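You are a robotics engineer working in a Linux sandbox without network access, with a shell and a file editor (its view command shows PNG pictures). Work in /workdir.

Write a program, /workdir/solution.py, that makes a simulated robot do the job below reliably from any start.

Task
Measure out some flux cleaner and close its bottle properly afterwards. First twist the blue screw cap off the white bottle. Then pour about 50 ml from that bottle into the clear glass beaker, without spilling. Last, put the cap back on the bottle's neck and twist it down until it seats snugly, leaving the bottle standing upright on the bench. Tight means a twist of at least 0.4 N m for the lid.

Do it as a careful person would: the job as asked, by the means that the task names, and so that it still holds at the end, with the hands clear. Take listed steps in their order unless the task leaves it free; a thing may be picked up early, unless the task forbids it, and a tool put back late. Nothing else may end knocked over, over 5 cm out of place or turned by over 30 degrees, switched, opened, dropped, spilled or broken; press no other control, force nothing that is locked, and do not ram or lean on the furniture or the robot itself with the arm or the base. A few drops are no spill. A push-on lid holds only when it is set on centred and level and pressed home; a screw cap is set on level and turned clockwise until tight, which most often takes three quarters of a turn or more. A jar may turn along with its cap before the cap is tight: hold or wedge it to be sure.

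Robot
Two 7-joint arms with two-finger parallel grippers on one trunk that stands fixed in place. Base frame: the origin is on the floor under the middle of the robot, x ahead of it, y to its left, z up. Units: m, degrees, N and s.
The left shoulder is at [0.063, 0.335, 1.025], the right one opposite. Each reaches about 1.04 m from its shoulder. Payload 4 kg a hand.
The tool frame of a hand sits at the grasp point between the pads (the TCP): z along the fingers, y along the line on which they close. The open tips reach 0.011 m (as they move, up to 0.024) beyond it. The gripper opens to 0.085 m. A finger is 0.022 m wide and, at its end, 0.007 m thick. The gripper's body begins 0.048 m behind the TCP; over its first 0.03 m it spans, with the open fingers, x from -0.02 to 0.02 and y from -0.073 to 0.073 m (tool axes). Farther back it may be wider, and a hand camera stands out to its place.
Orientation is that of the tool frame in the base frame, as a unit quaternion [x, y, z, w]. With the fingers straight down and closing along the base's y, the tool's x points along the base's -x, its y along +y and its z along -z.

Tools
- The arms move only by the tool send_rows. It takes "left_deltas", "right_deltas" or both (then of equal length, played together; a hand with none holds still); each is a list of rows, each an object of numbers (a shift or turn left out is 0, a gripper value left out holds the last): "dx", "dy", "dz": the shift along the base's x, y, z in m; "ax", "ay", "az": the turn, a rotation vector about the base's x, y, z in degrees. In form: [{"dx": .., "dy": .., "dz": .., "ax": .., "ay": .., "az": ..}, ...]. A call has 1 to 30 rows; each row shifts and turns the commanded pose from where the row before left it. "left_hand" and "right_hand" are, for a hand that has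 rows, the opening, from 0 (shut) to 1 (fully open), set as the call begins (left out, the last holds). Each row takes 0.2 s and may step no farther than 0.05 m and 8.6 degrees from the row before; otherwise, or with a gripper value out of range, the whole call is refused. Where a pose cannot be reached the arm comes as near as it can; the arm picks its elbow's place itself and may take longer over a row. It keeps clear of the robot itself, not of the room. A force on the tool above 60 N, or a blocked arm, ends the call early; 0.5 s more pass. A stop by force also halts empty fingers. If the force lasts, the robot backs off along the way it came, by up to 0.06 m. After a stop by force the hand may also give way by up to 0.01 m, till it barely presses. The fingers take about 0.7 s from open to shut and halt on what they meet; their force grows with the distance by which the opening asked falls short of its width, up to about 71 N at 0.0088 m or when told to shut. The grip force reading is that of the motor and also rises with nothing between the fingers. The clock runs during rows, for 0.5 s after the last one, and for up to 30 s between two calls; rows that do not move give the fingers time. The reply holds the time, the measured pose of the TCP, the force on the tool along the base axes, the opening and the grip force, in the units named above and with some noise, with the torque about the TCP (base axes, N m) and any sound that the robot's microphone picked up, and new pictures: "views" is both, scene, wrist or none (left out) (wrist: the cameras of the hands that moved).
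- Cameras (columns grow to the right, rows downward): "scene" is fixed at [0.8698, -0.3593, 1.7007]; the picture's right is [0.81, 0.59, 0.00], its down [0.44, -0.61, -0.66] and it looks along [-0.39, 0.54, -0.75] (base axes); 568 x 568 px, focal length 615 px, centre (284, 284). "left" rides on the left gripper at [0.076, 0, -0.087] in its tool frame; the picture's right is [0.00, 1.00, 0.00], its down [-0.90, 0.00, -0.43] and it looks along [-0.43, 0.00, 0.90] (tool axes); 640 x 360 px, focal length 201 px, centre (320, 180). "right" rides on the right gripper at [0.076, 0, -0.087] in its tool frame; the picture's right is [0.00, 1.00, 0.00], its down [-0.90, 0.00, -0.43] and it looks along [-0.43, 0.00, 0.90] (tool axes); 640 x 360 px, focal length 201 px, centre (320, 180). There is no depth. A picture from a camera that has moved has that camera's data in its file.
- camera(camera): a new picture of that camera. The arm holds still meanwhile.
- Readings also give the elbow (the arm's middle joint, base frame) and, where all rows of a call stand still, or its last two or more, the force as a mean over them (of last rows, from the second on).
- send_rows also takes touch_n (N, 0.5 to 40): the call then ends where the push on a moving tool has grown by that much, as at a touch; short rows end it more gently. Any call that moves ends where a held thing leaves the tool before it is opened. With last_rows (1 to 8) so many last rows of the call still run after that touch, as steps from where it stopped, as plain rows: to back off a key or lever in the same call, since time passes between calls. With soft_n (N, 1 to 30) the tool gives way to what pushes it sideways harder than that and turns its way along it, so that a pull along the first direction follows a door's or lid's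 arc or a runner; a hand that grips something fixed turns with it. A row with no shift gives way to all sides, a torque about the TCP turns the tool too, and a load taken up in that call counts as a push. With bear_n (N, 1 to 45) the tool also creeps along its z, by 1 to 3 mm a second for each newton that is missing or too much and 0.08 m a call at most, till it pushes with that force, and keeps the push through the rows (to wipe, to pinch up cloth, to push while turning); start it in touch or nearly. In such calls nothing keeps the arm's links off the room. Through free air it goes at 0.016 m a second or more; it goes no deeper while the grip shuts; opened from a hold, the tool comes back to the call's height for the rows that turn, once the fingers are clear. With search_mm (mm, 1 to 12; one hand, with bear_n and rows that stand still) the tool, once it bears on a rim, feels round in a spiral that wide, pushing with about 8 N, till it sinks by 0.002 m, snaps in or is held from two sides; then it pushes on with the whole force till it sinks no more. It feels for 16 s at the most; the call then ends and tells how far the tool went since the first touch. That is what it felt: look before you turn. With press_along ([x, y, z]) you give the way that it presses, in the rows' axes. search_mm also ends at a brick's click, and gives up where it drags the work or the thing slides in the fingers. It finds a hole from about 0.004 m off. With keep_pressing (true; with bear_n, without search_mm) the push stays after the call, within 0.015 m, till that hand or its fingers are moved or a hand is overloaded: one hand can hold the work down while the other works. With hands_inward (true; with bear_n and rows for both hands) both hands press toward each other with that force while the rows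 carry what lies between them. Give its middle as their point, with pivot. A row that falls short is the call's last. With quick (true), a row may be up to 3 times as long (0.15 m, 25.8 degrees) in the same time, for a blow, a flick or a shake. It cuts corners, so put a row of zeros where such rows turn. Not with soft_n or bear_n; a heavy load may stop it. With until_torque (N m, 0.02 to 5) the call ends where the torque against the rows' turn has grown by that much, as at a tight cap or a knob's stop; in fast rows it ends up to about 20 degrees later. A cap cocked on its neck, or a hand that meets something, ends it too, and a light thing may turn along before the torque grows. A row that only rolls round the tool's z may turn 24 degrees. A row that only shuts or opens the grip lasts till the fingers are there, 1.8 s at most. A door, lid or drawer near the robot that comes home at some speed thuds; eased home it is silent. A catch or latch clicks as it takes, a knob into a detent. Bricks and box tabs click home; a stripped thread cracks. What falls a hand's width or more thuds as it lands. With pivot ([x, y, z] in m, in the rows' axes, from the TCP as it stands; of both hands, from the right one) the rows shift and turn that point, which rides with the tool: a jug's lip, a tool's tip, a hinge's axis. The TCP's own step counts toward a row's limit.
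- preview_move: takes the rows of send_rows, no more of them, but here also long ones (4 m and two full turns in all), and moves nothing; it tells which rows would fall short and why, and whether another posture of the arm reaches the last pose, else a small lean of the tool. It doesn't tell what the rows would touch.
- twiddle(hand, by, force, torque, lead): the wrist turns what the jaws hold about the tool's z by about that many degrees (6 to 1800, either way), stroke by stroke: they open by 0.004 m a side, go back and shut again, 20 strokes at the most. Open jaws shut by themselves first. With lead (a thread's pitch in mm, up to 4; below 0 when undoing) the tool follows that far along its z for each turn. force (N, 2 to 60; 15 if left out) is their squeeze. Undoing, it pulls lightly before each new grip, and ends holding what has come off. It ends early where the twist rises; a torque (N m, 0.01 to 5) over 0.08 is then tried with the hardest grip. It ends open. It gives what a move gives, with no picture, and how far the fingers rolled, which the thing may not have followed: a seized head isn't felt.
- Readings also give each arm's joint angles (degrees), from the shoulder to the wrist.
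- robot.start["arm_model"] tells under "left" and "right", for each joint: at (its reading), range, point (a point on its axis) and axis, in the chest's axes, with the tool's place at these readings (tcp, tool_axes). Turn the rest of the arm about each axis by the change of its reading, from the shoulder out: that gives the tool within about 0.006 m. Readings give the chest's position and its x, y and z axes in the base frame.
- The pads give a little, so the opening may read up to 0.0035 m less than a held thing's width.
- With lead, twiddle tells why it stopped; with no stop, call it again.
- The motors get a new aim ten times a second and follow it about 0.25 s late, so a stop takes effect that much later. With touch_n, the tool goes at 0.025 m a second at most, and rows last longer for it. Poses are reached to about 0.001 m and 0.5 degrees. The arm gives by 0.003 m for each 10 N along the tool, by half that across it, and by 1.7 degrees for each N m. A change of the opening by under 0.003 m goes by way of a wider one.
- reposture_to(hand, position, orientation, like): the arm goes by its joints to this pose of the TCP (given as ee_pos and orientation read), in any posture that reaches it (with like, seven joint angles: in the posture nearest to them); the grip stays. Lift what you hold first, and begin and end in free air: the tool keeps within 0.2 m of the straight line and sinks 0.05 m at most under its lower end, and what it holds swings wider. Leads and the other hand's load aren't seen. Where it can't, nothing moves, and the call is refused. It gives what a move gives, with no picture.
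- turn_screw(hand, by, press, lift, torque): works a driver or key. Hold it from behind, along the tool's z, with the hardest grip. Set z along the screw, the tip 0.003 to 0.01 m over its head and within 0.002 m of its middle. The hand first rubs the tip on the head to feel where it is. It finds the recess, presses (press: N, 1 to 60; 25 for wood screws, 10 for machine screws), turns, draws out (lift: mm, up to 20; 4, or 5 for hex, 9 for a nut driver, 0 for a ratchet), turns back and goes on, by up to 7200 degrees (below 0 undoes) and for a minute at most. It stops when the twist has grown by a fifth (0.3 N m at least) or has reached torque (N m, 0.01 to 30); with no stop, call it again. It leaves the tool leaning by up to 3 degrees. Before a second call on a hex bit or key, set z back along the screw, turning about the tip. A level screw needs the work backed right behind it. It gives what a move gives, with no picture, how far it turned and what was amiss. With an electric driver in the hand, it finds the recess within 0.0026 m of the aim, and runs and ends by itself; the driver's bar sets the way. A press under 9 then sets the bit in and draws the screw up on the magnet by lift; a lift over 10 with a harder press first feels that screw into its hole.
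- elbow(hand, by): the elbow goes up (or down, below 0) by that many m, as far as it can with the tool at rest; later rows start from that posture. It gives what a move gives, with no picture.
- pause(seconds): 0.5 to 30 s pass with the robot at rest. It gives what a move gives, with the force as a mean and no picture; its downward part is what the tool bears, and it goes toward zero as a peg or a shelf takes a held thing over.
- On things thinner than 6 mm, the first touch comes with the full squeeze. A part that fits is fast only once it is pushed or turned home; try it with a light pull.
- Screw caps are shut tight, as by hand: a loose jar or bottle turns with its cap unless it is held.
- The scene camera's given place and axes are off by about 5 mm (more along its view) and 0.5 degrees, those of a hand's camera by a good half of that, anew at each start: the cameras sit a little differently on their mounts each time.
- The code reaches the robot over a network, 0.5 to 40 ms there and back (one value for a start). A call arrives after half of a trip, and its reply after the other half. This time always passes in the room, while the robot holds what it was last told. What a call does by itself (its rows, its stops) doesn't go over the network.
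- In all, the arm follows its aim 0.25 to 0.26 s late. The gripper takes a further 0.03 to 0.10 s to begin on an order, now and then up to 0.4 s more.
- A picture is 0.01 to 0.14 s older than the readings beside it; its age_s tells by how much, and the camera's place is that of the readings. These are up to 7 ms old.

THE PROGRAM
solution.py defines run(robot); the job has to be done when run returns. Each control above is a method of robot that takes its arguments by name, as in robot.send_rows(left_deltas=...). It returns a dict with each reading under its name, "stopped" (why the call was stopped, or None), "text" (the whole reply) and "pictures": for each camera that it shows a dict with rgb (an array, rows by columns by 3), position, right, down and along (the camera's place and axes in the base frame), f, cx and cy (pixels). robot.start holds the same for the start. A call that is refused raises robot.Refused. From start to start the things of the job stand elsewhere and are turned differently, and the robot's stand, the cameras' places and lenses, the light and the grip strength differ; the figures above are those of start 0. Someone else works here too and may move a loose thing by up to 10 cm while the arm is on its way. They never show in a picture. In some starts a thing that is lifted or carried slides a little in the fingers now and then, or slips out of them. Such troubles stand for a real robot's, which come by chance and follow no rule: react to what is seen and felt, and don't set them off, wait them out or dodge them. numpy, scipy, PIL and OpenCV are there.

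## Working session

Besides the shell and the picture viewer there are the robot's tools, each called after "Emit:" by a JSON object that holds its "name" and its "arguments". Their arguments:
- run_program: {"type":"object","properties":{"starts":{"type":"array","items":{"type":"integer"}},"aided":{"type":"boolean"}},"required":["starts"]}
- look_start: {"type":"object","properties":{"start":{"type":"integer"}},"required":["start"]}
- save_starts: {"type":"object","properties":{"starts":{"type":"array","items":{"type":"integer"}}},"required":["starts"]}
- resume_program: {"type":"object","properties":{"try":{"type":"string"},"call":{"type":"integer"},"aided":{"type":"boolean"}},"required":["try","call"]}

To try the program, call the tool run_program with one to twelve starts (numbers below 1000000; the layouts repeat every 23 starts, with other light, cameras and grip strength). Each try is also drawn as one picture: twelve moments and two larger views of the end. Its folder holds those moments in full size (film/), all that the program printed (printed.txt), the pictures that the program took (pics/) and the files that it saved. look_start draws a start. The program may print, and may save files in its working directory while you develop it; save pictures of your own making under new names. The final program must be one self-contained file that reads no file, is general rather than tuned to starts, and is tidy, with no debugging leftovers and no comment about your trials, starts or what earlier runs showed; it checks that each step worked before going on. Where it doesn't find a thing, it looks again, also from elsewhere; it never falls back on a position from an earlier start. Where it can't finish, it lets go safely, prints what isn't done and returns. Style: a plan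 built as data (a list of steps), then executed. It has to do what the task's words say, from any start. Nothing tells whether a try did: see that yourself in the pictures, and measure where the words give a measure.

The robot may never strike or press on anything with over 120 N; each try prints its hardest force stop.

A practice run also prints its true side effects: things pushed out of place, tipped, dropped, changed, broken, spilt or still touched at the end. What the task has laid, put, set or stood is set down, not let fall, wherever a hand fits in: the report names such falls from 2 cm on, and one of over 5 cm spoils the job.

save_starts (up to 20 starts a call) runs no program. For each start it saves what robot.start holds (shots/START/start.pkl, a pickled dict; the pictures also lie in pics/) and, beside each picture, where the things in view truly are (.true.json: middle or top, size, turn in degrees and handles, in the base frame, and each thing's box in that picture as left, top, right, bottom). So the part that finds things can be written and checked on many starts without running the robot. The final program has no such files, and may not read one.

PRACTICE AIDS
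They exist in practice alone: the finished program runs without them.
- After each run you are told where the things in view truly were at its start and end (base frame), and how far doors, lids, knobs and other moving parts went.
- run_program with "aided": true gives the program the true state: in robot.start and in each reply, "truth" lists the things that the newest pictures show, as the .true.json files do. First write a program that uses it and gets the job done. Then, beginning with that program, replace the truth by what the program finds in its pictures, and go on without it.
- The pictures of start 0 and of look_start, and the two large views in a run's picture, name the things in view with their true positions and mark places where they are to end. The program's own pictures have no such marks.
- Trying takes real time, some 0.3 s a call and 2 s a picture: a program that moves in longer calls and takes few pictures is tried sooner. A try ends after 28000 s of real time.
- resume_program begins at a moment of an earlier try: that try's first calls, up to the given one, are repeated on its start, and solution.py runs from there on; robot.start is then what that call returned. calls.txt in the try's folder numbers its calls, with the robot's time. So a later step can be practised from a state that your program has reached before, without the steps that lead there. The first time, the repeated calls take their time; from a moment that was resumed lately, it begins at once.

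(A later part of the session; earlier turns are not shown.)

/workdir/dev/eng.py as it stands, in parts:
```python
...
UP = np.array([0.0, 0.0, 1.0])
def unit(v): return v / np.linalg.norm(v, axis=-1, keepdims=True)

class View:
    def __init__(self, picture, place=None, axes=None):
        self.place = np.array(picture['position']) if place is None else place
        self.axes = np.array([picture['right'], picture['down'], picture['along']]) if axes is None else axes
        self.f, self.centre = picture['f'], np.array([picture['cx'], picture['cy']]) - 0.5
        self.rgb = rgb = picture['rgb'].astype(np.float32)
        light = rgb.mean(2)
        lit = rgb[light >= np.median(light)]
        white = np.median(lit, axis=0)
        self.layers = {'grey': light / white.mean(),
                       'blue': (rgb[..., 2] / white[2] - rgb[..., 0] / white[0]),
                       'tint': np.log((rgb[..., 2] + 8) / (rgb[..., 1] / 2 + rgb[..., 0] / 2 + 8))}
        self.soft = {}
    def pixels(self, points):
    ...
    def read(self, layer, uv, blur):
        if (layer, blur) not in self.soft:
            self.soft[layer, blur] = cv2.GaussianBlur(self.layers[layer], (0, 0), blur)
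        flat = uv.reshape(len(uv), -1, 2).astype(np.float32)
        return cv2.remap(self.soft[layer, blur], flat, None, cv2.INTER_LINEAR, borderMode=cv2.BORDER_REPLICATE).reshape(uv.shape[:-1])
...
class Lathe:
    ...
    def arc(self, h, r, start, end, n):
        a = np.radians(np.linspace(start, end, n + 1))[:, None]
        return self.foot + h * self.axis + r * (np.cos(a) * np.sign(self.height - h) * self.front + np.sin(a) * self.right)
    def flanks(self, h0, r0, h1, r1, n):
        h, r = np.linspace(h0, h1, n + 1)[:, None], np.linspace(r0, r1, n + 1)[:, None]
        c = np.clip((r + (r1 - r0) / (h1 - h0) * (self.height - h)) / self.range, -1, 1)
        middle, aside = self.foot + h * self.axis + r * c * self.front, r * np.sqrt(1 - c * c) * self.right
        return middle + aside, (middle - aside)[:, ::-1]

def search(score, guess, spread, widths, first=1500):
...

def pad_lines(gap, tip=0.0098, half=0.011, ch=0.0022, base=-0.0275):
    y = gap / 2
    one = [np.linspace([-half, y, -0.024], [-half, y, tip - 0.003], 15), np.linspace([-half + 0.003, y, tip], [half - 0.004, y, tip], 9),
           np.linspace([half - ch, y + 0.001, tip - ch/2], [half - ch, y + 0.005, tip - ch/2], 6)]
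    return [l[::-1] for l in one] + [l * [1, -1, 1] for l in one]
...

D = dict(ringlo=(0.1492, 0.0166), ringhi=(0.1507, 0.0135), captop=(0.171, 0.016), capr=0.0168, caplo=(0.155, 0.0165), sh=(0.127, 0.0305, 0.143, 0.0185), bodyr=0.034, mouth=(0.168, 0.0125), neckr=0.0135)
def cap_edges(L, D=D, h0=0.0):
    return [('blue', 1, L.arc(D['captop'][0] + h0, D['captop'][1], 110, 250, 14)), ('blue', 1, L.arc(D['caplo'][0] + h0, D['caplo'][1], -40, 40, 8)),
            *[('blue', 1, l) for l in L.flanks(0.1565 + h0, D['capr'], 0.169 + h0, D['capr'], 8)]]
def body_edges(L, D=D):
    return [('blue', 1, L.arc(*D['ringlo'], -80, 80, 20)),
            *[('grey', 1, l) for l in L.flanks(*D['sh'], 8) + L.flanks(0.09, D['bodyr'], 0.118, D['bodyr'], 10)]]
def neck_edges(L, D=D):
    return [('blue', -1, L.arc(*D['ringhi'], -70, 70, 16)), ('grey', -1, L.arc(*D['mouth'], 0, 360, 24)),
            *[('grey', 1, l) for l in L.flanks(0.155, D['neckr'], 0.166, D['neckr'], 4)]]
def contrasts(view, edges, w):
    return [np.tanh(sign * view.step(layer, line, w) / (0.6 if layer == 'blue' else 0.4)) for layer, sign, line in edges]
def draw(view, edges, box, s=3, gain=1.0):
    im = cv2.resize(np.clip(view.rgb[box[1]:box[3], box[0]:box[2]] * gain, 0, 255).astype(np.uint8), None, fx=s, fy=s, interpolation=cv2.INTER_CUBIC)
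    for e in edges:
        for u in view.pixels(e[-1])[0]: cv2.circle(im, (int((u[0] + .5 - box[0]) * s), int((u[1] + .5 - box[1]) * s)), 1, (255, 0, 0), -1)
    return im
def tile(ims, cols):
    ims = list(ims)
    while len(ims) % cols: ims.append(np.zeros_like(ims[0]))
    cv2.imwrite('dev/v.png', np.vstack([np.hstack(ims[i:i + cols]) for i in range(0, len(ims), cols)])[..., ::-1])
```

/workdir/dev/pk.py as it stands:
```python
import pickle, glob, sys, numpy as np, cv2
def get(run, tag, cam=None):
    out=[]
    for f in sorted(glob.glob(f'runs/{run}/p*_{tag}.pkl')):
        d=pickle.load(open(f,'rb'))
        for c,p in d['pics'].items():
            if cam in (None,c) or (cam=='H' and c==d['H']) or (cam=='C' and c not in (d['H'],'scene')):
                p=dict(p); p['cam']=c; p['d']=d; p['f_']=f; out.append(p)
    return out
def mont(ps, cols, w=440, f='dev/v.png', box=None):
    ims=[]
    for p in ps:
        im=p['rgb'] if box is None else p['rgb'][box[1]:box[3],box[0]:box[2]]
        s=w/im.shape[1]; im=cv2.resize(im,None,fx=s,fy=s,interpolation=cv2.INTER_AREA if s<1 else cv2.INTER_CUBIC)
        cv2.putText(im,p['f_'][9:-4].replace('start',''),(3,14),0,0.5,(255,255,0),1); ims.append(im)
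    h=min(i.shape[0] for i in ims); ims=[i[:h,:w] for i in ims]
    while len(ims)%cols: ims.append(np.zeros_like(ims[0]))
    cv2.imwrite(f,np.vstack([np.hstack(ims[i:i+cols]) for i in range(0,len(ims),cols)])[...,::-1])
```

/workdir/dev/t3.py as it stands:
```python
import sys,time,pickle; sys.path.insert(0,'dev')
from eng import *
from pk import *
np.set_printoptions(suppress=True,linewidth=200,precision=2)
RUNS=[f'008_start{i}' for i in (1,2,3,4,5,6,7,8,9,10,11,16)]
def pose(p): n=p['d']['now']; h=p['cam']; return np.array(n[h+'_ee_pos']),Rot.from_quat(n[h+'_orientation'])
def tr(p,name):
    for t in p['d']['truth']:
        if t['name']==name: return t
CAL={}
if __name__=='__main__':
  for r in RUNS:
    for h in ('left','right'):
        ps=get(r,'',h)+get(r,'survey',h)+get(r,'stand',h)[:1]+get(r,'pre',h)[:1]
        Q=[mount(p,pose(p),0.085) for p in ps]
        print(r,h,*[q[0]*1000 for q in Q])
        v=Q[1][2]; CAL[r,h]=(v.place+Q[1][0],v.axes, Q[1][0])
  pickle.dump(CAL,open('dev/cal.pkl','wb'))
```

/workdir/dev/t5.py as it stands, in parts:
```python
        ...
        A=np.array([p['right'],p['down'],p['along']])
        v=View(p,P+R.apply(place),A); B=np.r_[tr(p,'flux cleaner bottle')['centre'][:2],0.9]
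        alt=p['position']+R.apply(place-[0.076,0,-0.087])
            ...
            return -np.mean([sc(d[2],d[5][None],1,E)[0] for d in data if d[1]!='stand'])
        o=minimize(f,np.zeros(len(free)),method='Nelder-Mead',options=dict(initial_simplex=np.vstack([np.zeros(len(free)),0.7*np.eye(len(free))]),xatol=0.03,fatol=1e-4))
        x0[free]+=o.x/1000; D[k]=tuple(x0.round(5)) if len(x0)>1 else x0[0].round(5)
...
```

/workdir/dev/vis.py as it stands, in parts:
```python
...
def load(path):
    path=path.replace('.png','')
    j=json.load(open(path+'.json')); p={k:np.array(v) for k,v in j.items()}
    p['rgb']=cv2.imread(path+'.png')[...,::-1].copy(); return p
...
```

View /workdir/dev/v.png

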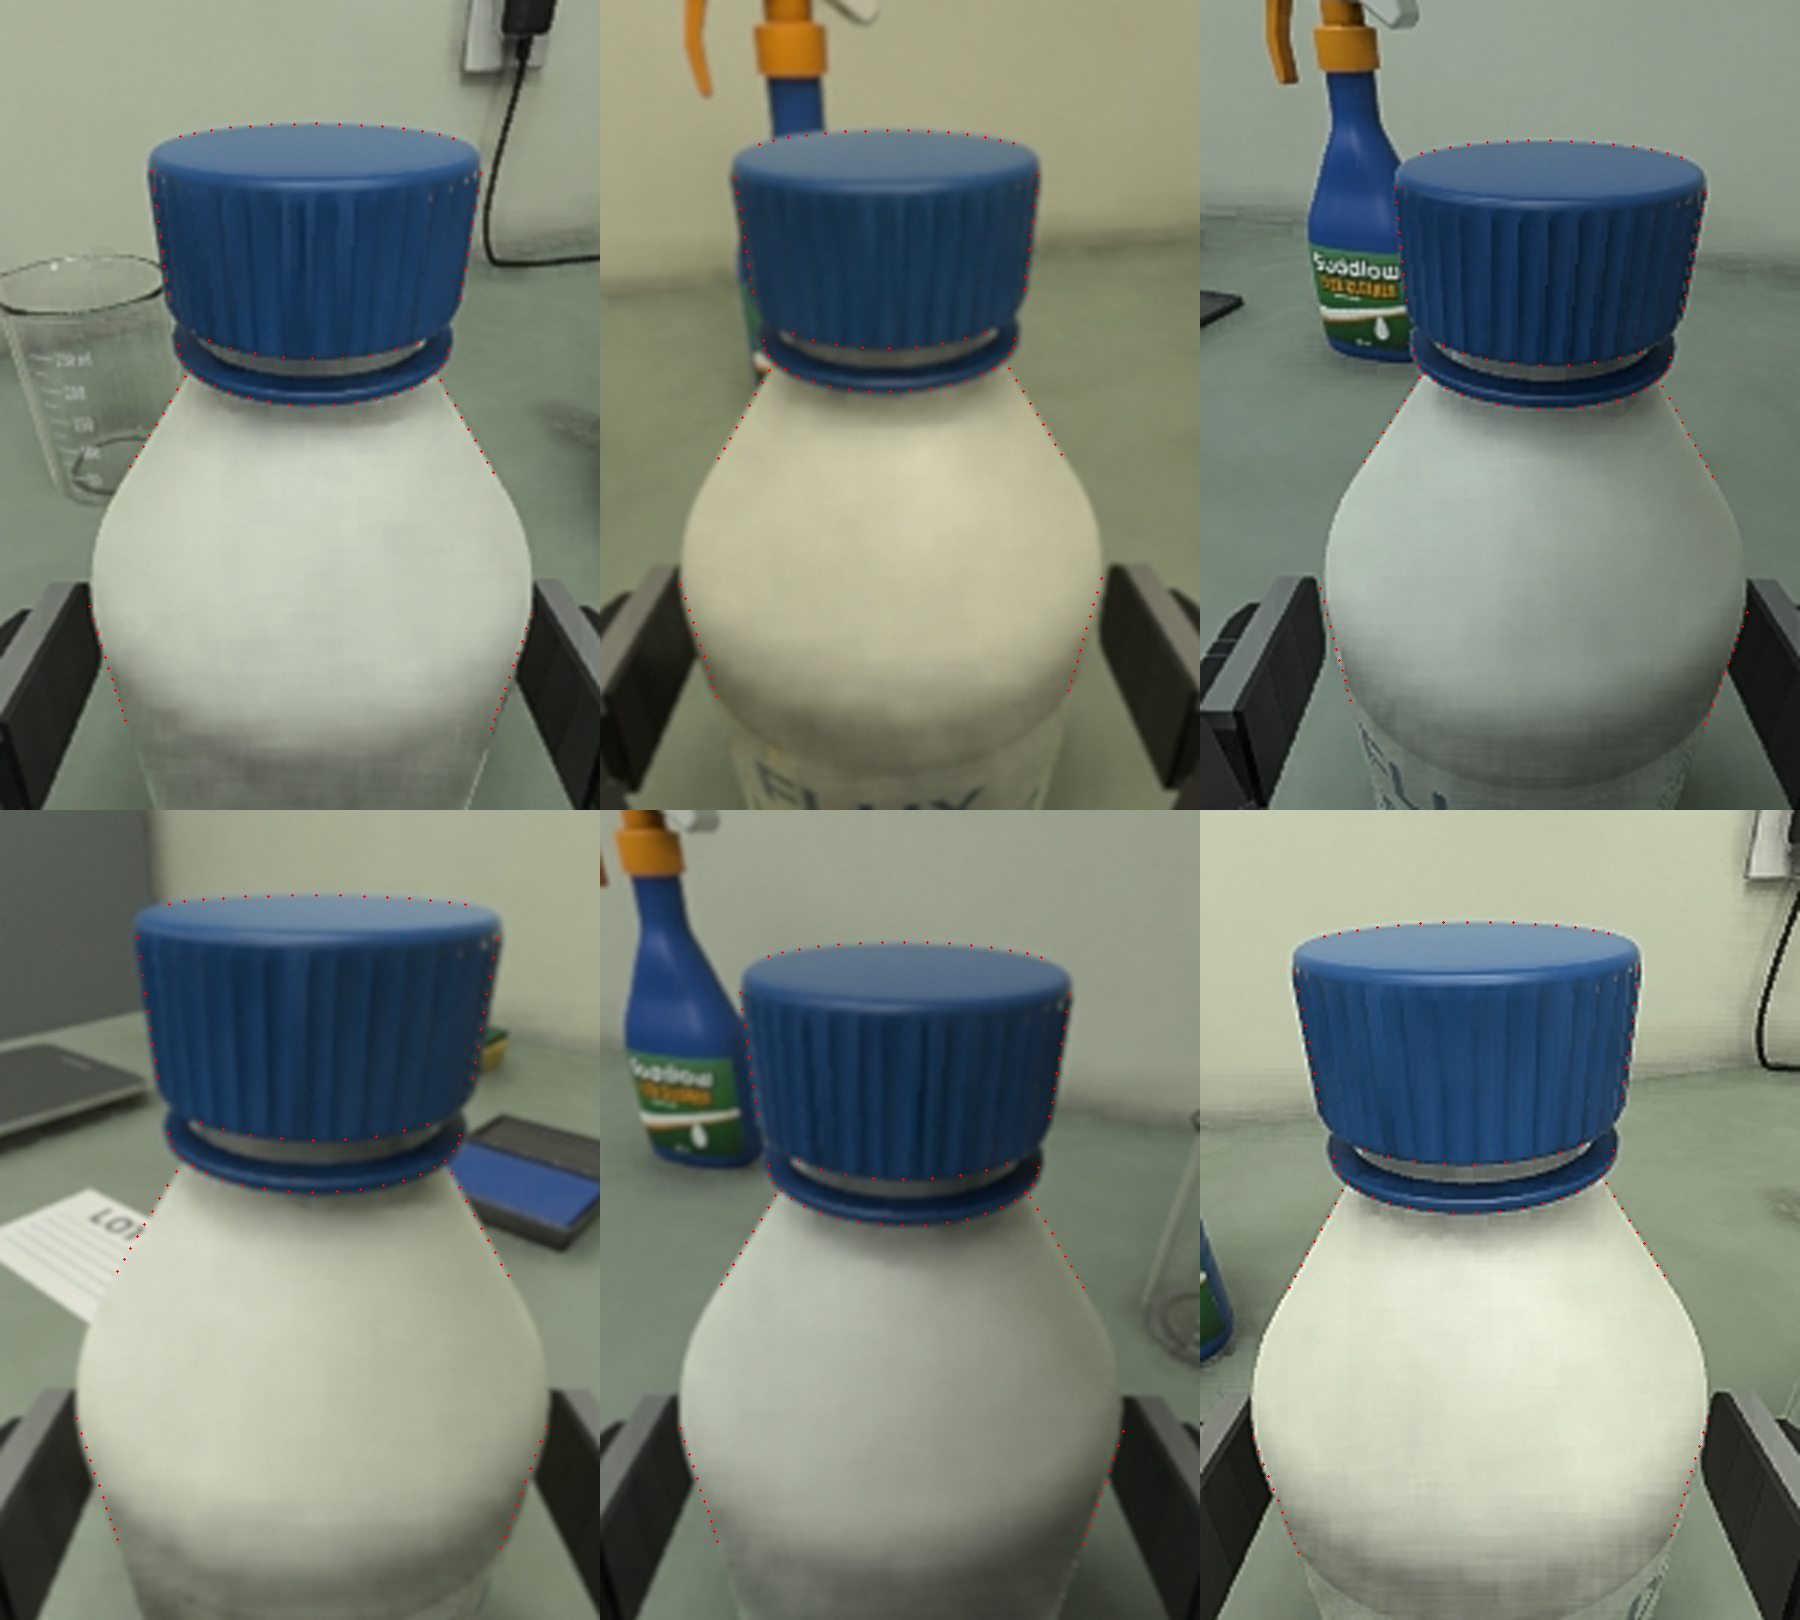

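```bash
cd /workdir; python - <<'E'
s=open('dev/eng.py').read()
s=s.replace("ringlo=(0.1492, 0.0166)","ringlo=(0.1497, 0.0165)").replace("captop=(0.171, 0.016)","captop=(0.1708, 0.016)").replace("caplo=(0.155, 0.0165)","caplo=(0.1549, 0.0165)").replace("sh=(0.127, 0.0305, 0.143, 0.0185)","sh=(0.122, 0.0309, 0.143, 0.0171)")
s=s.replace("L.flanks(0.09, D['bodyr'], 0.118, D['bodyr'], 10)","L.flanks(0.098, D['bodyr'], 0.115, D['bodyr'], 6)")
s+='''
RING_H = 0.15
def held(q):
    a = np.radians(q[:, 3]); axis = unit(np.c_[np.cos(a), np.radians(q[:, 4]), np.sin(a)])
    return q[:, :3] - RING_H * axis, axis
def held_edges(v, q, capped, D=D):
    L = Lathe(*held(q), v.place); return body_edges(L, D) + (cap_edges(L, D) if capped else neck_edges(L, D))
def fit_held(v, capped, D=D, guess=[0.048, 0, -0.013, -12, 0], spread=[0.022, 0.003, 0.026, 16, 1.5], widths=(6, 3, 1.5, 1), first=3000):
    return search(lambda q, w: np.hstack(contrasts(v, held_edges(v, q, capped, D), w)).mean(1), guess, spread, widths, first)
'''
open('dev/eng.py','w').write(s)
E
cat > dev/t6.py <<'E'
import sys; sys.path.insert(0,'dev')
from t3 import *
from scipy.optimize import minimize
CAL=pickle.load(open('dev/cal.pkl','rb'))
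data=[]
t=time.time()
for r in RUNS[1:3]+RUNS[4:]:
    for tag in ('work','lifted','near','view1','view3','pour2','above','shut'):
        for p in get(r,tag,'H')[:1]:
            P,R=pose(p); place,axes,_=CAL[r,p['cam']]; v=View(p,place,axes); capped=tag in('work','shut')
            if tag=='shut' and r[-1] in '27': continue
            q,m=fit_held(v,capped); T=tr(p,'flux cleaner bottle'); data.append([r,tag,v,capped,q,m,P,R,T])
print((time.time()-t)/len(data))
def rep():
  for r,tag,v,capped,q,m,P,R,T in data:
    foot,a=held(q[None]); c=R.inv().apply(T['centre']-P)
    print(r[9:],tag.ljust(7),round(m,2),q*[1000,1000,1000,1,1],'err',(foot[0]+0.084*a[0]-c)*1000,'tilt',np.degrees(np.arccos(R.apply(a[0])[2])).round(1),T['tilt'])
for it in range(2):
  for k,free in (('ringhi',[0,1]),('mouth',[0,1]),('neckr',[0]),('bodyr',[0])):
    x0=np.atleast_1d(D[k]).astype(float)
    def f(x):
        y=x0.copy(); y[free]+=x/1000; E=dict(D); E[k]=tuple(y) if len(y)>1 else y[0]
        return -np.mean([np.hstack(contrasts(d[2],held_edges(d[2],d[4][None],d[3],E),1)).mean() for d in data])
    o=minimize(f,np.zeros(len(free)),method='Nelder-Mead',options=dict(initial_simplex=np.vstack([np.zeros(len(free)),0.7*np.eye(len(free))]),xatol=0.03,fatol=1e-4))
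    x0[free]+=o.x/1000; D[k]=tuple(x0.round(5)) if len(x0)>1 else x0[0].round(5); print(k,D[k])
  for d in data: d[4],d[5]=fit_held(d[2],d[3])
rep()
tile([draw(d[2],held_edges(d[2],d[4][None],d[3]),(220,20,420,270),2) for d in data if not d[3]][:24:2],4)
E
python dev/t6.py
```

```text
0.22276213055565244
ringhi (np.float64(0.15163), np.float64(0.01407))
mouth (np.float64(0.1679), np.float64(0.01282))
neckr 0.01363
bodyr 0.03407
ringhi (np.float64(0.15169), np.float64(0.01418))
mouth (np.float64(0.16784), np.float64(0.01294))
neckr 0.01376
bodyr 0.03407
2 work    0.38 [ 60.11  -0.18 -12.94 -11.64  -0.1 ] err [ 0.06  0.08 -0.56] tilt 21.9 22
2 lifted  0.45 [ 59.65  -0.27 -12.28 -10.83  -0.25] err [-1.5  -0.11 -0.99] tilt 21.8 22
2 near    0.49 [ 59.22  -0.23 -12.9  -11.15  -0.25] err [-0.89 -0.36 -0.4 ] tilt 0.7 1
2 view1   0.32 [ 50.05  -0.7  -20.86 -16.58   0.22] err [-1.73 -0.97  0.04] tilt 60.5 60
2 view3   0.32 [ 49.99  -0.7  -20.79 -16.47   0.19] err [-1.11 -0.39 -0.16] tilt 60.3 60
2 pour2   0.27 [ 50.14  -0.71 -21.01 -16.87   0.22] err [-0.97 -1.55  0.8 ] tilt 85.2 85
2 above   0.4 [ 50.56  -0.31 -22.09 -16.67  -0.24] err [-0.66  0.12 -0.34] tilt 22.4 23
3 work    0.44 [ 60.29  -0.29 -14.72 -12.33  -0.21] err [ 0.08  0.02 -1.14] tilt 21.9 22
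3 lifted  0.47 [ 59.6   -0.35 -15.06 -11.34  -0.33] err [-0.66  0.49 -1.46] tilt 22.3 22
5 work    0.33 [ 60.33   0.82 -12.66 -11.28   0.53] err [-0.06  0.37 -1.39] tilt 21.6 22
5 lifted  0.4 [ 60.07   0.77 -12.41 -11.19   0.51] err [-0.15  0.4  -1.27] tilt 21.6 22
6 work    0.48 [ 59.7    0.32 -12.58 -11.68   0.16] err [-0.2  -0.26 -1.04] tilt 22.2 22
6 lifted  0.56 [ 59.3    0.15 -11.89 -11.13  -0.1 ] err [-0.23  0.32 -1.59] tilt 21.7 22
6 near    0.57 [ 59.26   0.24 -11.59 -10.86   0.17] err [-0.3  -0.36 -1.39] tilt 0.9 0
6 view1   0.4 [ 59.29  -0.09 -11.76 -10.75  -0.28] err [-0.54  0.61 -0.95] tilt 59.5 60
6 view3   0.4 [ 59.31  -0.11 -11.79 -10.89  -0.32] err [-0.3  -0.06 -1.7 ] tilt 59.4 60
6 pour2   0.34 [ 59.51  -0.04 -12.25 -11.47  -0.37] err [ 0.19  0.23 -1.23] tilt 84.2 85
6 above   0.54 [ 59.59   0.08 -12.45 -11.86  -0.18] err [-0.12  0.36 -1.43] tilt 21.5 22
6 shut    0.5 [ 59.27   0.18 -13.9  -11.95   0.01] err [ 0.08 -0.11 -0.82] tilt 21.8 22
7 work    0.37 [ 47.74   0.1  -13.79 -10.6    0.07] err [ 0.23 -0.01 -1.35] tilt 22.1 22
7 lifted  0.48 [ 47.18   0.1  -13.33 -10.4    0.12] err [-1.26  0.32 -1.54] tilt 21.7 22
7 near    0.49 [46.66  0.13 -9.28 -2.83  0.07] err [-0.48  0.06 -1.66] tilt 8.9 8
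7 view1   0.32 [ 46.25  -0.29 -18.34  -4.36   0.48] err [-1.2  -1.56 -0.67] tilt 60.8 60
7 view3   0.35 [ 46.59  -0.07 -19.42  -3.89  -0.16] err [-0.09 -0.14 -1.47] tilt 60.0 60
7 pour2   0.27 [ 46.22  -0.41 -18.17  -4.32   0.42] err [-0.92 -0.84 -0.58] tilt 85.3 85
7 above   0.42 [ 46.9    0.18 -18.83  -6.35  -0.02] err [ 0.18 -0.06  1.61] tilt 22.4 23
8 work    0.43 [ 59.49   0.25 -12.27 -11.72   0.16] err [-0.11  0.1  -0.68] tilt 22.2 22
8 lifted  0.51 [ 59.07   0.2  -11.76 -11.19   0.12] err [-0.03  0.   -1.36] tilt 22.2 22
8 near    0.54 [ 59.04   0.4  -11.53 -11.01   0.39] err [-0.53 -0.09 -1.4 ] tilt 0.7 0
8 view1   0.36 [ 59.01  -0.09 -11.5  -10.87  -0.03] err [-0.99 -0.62 -0.68] tilt 60.2 60
8 view3   0.36 [ 59.    -0.09 -11.46 -10.89  -0.01] err [-0.6   0.08 -1.06] tilt 60.3 60
8 pour2   0.31 [ 59.2   -0.01 -11.93 -11.51  -0.06] err [-0.82 -0.19 -0.78] tilt 84.8 85
8 above   0.51 [ 59.39   0.28 -12.42 -12.09   0.21] err [ 0.07 -0.04 -0.43] tilt 22.6 22
8 shut    0.45 [ 59.53   0.28 -12.19 -11.65   0.22] err [-0.61  0.13 -0.75] tilt 22.4 22
9 work    0.37 [ 55.64  -0.26 -16.09 -13.28  -0.26] err [ 0.06  0.13 -0.97] tilt 22.0 22
9 lifted  0.43 [ 55.38  -0.29 -15.83 -13.38  -0.29] err [-0.19  0.22 -1.02] tilt 22.2 22
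10 work    0.4 [ 58.83  -0.11 -15.54 -12.36  -0.17] err [-0.37  0.41 -1.39] tilt 22.0 22
10 lifted  0.45 [ 58.41  -0.17 -15.06 -11.9   -0.26] err [-1.01  0.19 -1.41] tilt 22.3 22
11 work    0.35 [ 59.96  -0.05 -12.32 -11.66  -0.18] err [-0.59 -0.26 -0.26] tilt 22.1 22
11 lifted  0.4 [ 59.52  -0.12 -11.72 -10.99  -0.36] err [-0.96 -0.36 -0.88] tilt 22.4 22
16 work    0.38 [ 61.42  -0.01 -14.78 -12.08  -0.07] err [ 0.35  0.73 -1.52] tilt 21.8 22
16 lifted  0.45 [ 60.9   -0.18 -14.55 -10.98  -0.33] err [-0.58 -0.02 -1.89] tilt 22.3 22
```

View /workdir/dev/v.png

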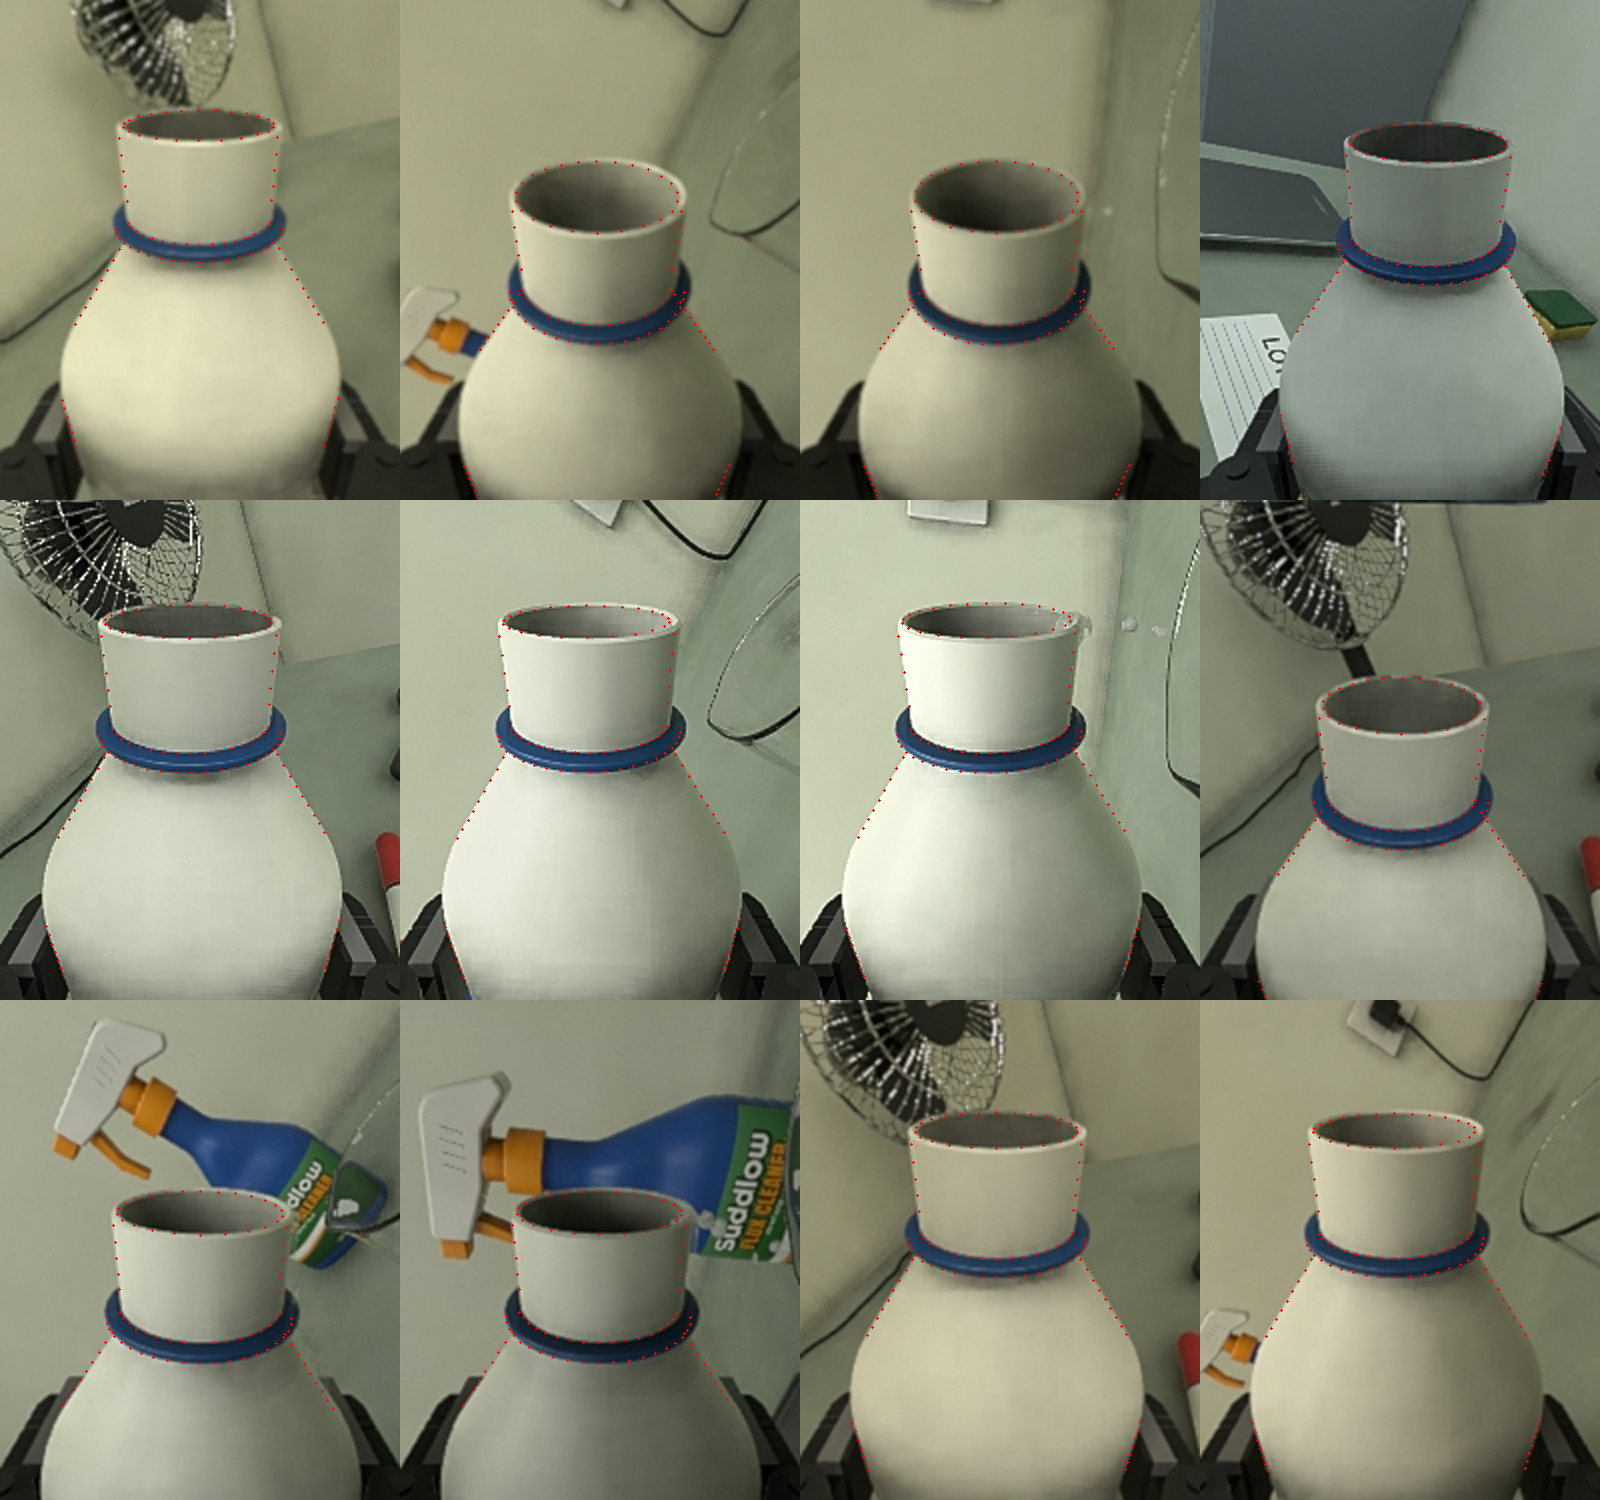

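```bash
cd /workdir; python - <<'E'
s=open('dev/eng.py').read()
s=s.replace("ringhi=(0.1507, 0.0135)","ringhi=(0.1517, 0.0142)").replace("mouth=(0.168, 0.0125), neckr=0.0135","mouth=(0.1679, 0.0129), neckr=0.0141")
s=s.replace("        self.soft = {}","        self.layers['ring'] = 0.6 * self.layers['blue'] - 0.6 * self.layers['grey']\n        self.soft = {}")
s=s.replace("('blue', 1, L.arc(*D['ringlo'], -80, 80, 20))","('ring', 1, L.arc(*D['ringlo'], -80, 80, 20))").replace("('blue', -1, L.arc(*D['ringhi'], -70, 70, 16))","('ring', -1, L.arc(*D['ringhi'], -75, 75, 16))")
s=s.replace("*[('grey', 1, l) for l in L.flanks(0.155, D['neckr'], 0.166, D['neckr'], 4)]]","*[('ring', -1, l) for l in L.flanks(0.152, D['neckr'], 0.1545, D['neckr'], 2)]]")
s=s.replace("(0.6 if layer == 'blue' else 0.4)","(0.4 if layer == 'grey' else 0.6)")
open('dev/eng.py','w').write(s)
E
cat > dev/t7.py <<'E'
import sys; sys.path.insert(0,'dev')
from t3 import *
from scipy.optimize import minimize
CAL=pickle.load(open('dev/cal.pkl','rb'))
def tune(data,keys):
  for k,free in keys:
    x0=np.atleast_1d(D[k]).astype(float)
    def f(x):
        y=x0.copy(); y[free]+=x/1000; E=dict(D); E[k]=tuple(y) if len(y)>1 else y[0]
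        return -np.mean([np.hstack(contrasts(v,held_edges(v,q[None],c,E),1)).mean() for v,q,c in data])
    o=minimize(f,np.zeros(len(free)),method='Nelder-Mead',options=dict(initial_simplex=np.vstack([np.zeros(len(free)),0.7*np.eye(len(free))]),xatol=0.03,fatol=1e-4))
    x0[free]+=o.x/1000; D[k]=tuple(x0.round(5).tolist()) if len(x0)>1 else x0[0].round(5); print(k,D[k])
def V(r,tag):
    p=get(r,tag,'H')[0]; place,axes,_=CAL[r,p['cam']]; return View(p,place,axes),p
G=[]
for r in RUNS:
    v,p=V(r,'gripped'); P,R=pose(p); a=R.inv().apply(UP); t0=np.degrees(np.arctan2(a[2],a[0])); t1=np.degrees(a[1])
    ring=R.inv().apply(np.r_[tr(p,'flux cleaner bottle')['centre'][:2],1.05]-P)
    q,m=fit_held(v,True,D,[*ring,t0,t1],[0.003,0.003,0.003,0.01,0.01],(2,1),100); G.append((v,q,True,ring))
print('gripped err',np.mean([g[1][:3]-g[3] for g in G],0)*1000)
tune([g[:3] for g in G],[('ringlo',[0,1]),('sh',[1,3]),('bodyr',[0]),('captop',[0,1]),('caplo',[0]),('capr',[0])])
e=np.array([fit_held(g[0],True)[0]-g[1] for g in G])*[1000,1000,1000,1,1]; print('free fit',e.mean(0),e.std(0))
O=[(V(r,'lifted')[0],fit_held(V(r,'work')[0],True)[0],False) for r in RUNS[1:3]+RUNS[4:]]
tune(O,[('ringhi',[0,1]),('mouth',[0,1]),('neckr',[0])])
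e=np.array([fit_held(g[0],False)[0]-g[1] for g in O])*[1000,1000,1000,1,1]; print('open fit',e.mean(0),e.std(0))
print(D)
E
python dev/t7.py
```

```text
gripped err [-0.09  0.07 -0.72]
ringlo (0.14989, 0.01666)
sh (0.122, 0.03092, 0.143, 0.01704)
bodyr 0.03409
captop (0.1706, 0.01648)
caplo (0.15501, 0.0165)
capr 0.0168
free fit [-0.01 -0.03  0.01  0.06 -0.05] [0.03 0.1  0.07 0.17 0.26]
ringhi (0.15176, 0.01417)
mouth (0.16737, 0.01255)
neckr 0.01412
open fit [-0.02  0.03 -0.15  0.22  0.06] [0.14 0.04 0.3  0.34 0.06]
{'ringlo': (0.14989, 0.01666), 'ringhi': (0.15176, 0.01417), 'captop': (0.1706, 0.01648), 'capr': np.float64(0.0168), 'caplo': (0.15501, 0.0165), 'sh': (0.122, 0.03092, 0.143, 0.01704), 'bodyr': np.float64(0.03409), 'mouth': (0.16737, 0.01255), 'neckr': np.float64(0.01412)}
```

```bash
cd /workdir; python - <<'E'
import re
s=open('dev/eng.py').read()
s=re.sub(r"D = dict\(.*\n","D = dict(ringlo=(0.1499, 0.0167), ringhi=(0.1518, 0.0142), captop=(0.1706, 0.0165), capr=0.0168, caplo=(0.155, 0.0165), sh=(0.122, 0.0309, 0.143, 0.017), bodyr=0.034, mouth=(0.1674, 0.0126), neckr=0.0141)\n",s)
s=s.replace("tip=0.0098","tip=0.0102").replace("110, 250, 14","100, 260, 16").replace("-40, 40, 8","-70, 70, 14")
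s+='''
def cap_pose(q):
    a = np.radians(q[:, 3]); axis = np.c_[np.sin(a), 0 * a, -np.cos(a)]
    return q[:, :3] - 0.163 * axis, axis
def fit_cap(views, guess=[0, 0, 0.012, 0], spread=[0.014, 0.002, 0.016, 25], widths=(4, 2, 1)):
    def score(q, w):
        return sum(np.hstack(contrasts(v, cap_edges(Lathe(*cap_pose(q), v.place)), w)).mean(1) for v in views)
    return search(score, guess, spread, widths)
'''
open('dev/eng.py','w').write(s)
E
python dev/t3.py >/dev/null; cat > dev/t8.py <<'E'
import sys; sys.path.insert(0,'dev')
from t3 import *
CAL=pickle.load(open('dev/cal.pkl','rb'))
ims=[]
for r in RUNS[1:3]+RUNS[4:]:
    for tag in ('off','lifted','above'):
        for p in get(r,tag,'C')[:1]:
            P,R=pose(p); place,axes,_=CAL[r,p['cam']]; v=View(p,place,axes)
            q,m=fit_cap([v]); T=tr(p,'lid'); c=R.inv().apply(T['centre']-P); a=R.apply(cap_pose(q[None])[1][0])
            ph=get(r,tag,'H')[0]; Ph,Rh=pose(ph); pl,ax,_=CAL[r,ph['cam']]; vh=View(ph,R.inv().apply(Ph+Rh.apply(pl)-P),(R.inv()*Rh).apply(ax))
            q2,m2=fit_cap([v,vh],q,[0.004,0.002,0.004,8],(2,1))
            q3,m3=fit_cap([vh],q2,[0.004,0.003,0.004,8],(2,1))
            k=[1000,1000,1000,1]
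            print(r[9:],tag.ljust(7),round(m,2),q*k,'err',(q[:3]-c)*1000,'tilt',np.degrees(np.arccos(a[2])).round(1),T['tilt'],'joint',q2*k,'H',round(m3,2),q3*k)
            if tag=='above': ims+=[draw(v,cap_edges(Lathe(*cap_pose(q[None]),v.place)),(245,150,395,270),3,1.5),draw(vh,cap_edges(Lathe(*cap_pose(q2[None]),vh.place)),(245,0,395,120),3,1.5)]
tile(ims,4)
E
python dev/t8.py
```

```text
2 off     0.23 [-1.77 -0.21 17.13 22.23] err [-1.35  0.35  1.93] tilt 38.2 22 joint [-1.16 -0.36 16.76 28.5 ] H 0.07 [-4.44 -3.34 13.62 22.43]
2 lifted  0.28 [ 0.42  0.05 14.86 25.  ] err [0.31 0.08 0.23] tilt 40.6 22 joint [ 1.24  0.84 13.59 28.39] H 0.03 [-0.63  1.04 17.14 36.25]
2 above   0.26 [-0.25 -0.01 15.48 25.  ] err [0.39 0.   0.27] tilt 40.5 22 joint [ 1.74 -0.03 12.89 28.56] H 0.07 [-1.72 -1.89 11.3  20.56]
3 off     0.25 [-0.02  0.15 16.   -1.91] err [-1.99  0.08  0.73] tilt 20.5 23 joint [ 1.43  0.23 15.4   3.35] H 0.14 [ 2.33 -1.11 15.31  1.48]
3 lifted  0.26 [ 0.19  0.08 16.42  3.06] err [-1.73  0.67  0.88] tilt 24.7 23 joint [ 0.31  0.04 16.25  3.42] H 0.0 [ 4.31  2.05 20.25 11.41]
5 off     0.21 [-3.19 -0.1  17.38  2.64] err [-2.87 -0.05  1.33] tilt 24.1 21 joint [-1.44  0.   15.46  1.04] H 0.09 [-0.99 -1.08 15.84 -2.36]
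5 lifted  0.2 [-2.94 -0.41 17.55  6.29] err [-2.16 -0.6   2.13] tilt 27.6 21 joint [-2.59 -0.39 16.87  2.49] H 0.0 [-6.11 -3.35 20.8  -5.51]
6 off     0.26 [ 0.9   0.05 15.86 21.71] err [ 0.46  0.03 -0.81] tilt 37.4 22 joint [ 3.37  0.03 12.21 28.43] H 0.08 [-0.17 -0.68 13.45 20.43]
6 lifted  0.33 [ 2.07  0.09 14.79 25.  ] err [ 1.83 -0.2  -2.23] tilt 40.3 22 joint [ 3.1   0.09 13.36 28.43] H 0.01 [ 7.02 -1.11 12.93 29.04]
6 above   0.31 [ 1.88  0.04 14.81 24.  ] err [ 1.59  0.46 -1.53] tilt 39.3 22 joint [ 4.18  0.47 10.98 28.76] H 0.07 [ 0.31 -0.47 12.67 20.76]
7 off     0.28 [ 0.24  0.03 27.26 18.66] err [ 0.05  0.58 -0.25] tilt 35.3 22 joint [-0.05 -0.2  27.09 10.66] H 0.2 [ 0.52 -0.59 27.91  2.66]
7 lifted  0.37 [ 3.49  0.32 23.79 25.  ] err [ 3.63  0.56 -3.68] tilt 40.7 22 joint [ 4.35 -0.29 22.13 25.44] H 0.07 [ 0.44 -1.76 23.72 17.44]
7 above   0.35 [ 2.76  0.38 24.9  23.12] err [ 3.01  0.63 -3.02] tilt 39.1 22 joint [ 0.98  0.46 26.73 15.25] H 0.15 [ 0.33  0.43 27.33  7.25]
8 off     0.24 [-1.11 -0.48 16.31 23.45] err [-0.49 -0.62  1.37] tilt 38.9 22 joint [-0.37 -0.23 15.24 28.93] H 0.07 [-3.36 -3.21 13.35 21.51]
8 lifted  0.3 [-0.36  0.04 15.55 25.  ] err [0.8  0.28 0.73] tilt 40.4 22 joint [ 1.09  0.69 13.58 28.71] H 0.05 [-2.16 -2.22 16.02 36.42]
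8 above   0.28 [-1.12 -0.11 16.37 24.59] err [ 0.06 -0.61  1.19] tilt 39.9 22 joint [ 0.27 -0.08 14.75 29.13] H 0.07 [-2.6  -3.08 11.82 21.17]
9 off     0.24 [ 3.15 -0.05 20.62  6.2 ] err [-1.78 -0.67  1.52] tilt 27.6 21 joint [ 3.8  -0.08 19.4   1.36] H 0.13 [ 5.73 -0.28 19.12 -0.35]
9 lifted  0.21 [ 6.54  0.36 17.71 25.  ] err [ 1.94  0.16 -1.38] tilt 45.3 21 joint [ 6.55  0.35 17.53 25.03] H 0.0 [ 3.35 -2.65 16.04 26.94]
10 off     0.19 [ 0.08  0.29 20.12 -0.88] err [-2.62  0.01  1.6 ] tilt 21.1 22 joint [ 2.92  0.3  18.77  1.75] H 0.12 [ 3.25 -0.18 18.82  0.69]
10 lifted  0.24 [ 1.49  0.28 19.12  5.04] err [-1.85  0.65  1.12] tilt 26.4 22 joint [ 1.42  0.23 19.18  6.2 ] H 0.0 [-2.41 -2.12 22.72 -1.5 ]
11 off     0.2 [-6.58  0.16 21.24  5.  ] err [-4.79 -0.15  4.71] tilt 26.5 22 joint [-2.58  1.38 17.24  2.06] H 0.1 [-1.52  0.2  16.99  0.74]
11 lifted  0.21 [-4.97  0.29 19.79  3.97] err [-3.31 -0.02  3.29] tilt 25.6 22 joint [-4.99  0.38 19.88  4.96] H 0.0 [-8.15 -0.06 23.65 -3.03]
16 off     0.21 [-1.41 -0.06 15.43  0.15] err [-1.96 -0.36  1.99] tilt 22.1 22 joint [ 1.49  0.08 12.99  3.46] H 0.09 [ 1.95 -1.28 13.49  0.82]
16 lifted  0.23 [-0.51  0.15 14.67  2.13] err [-1.46  0.68  0.88] tilt 23.8 22 joint [-0.86  0.02 15.04  1.93] H 0.01 [ 3.11  1.08 11.65 -6.07]
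```

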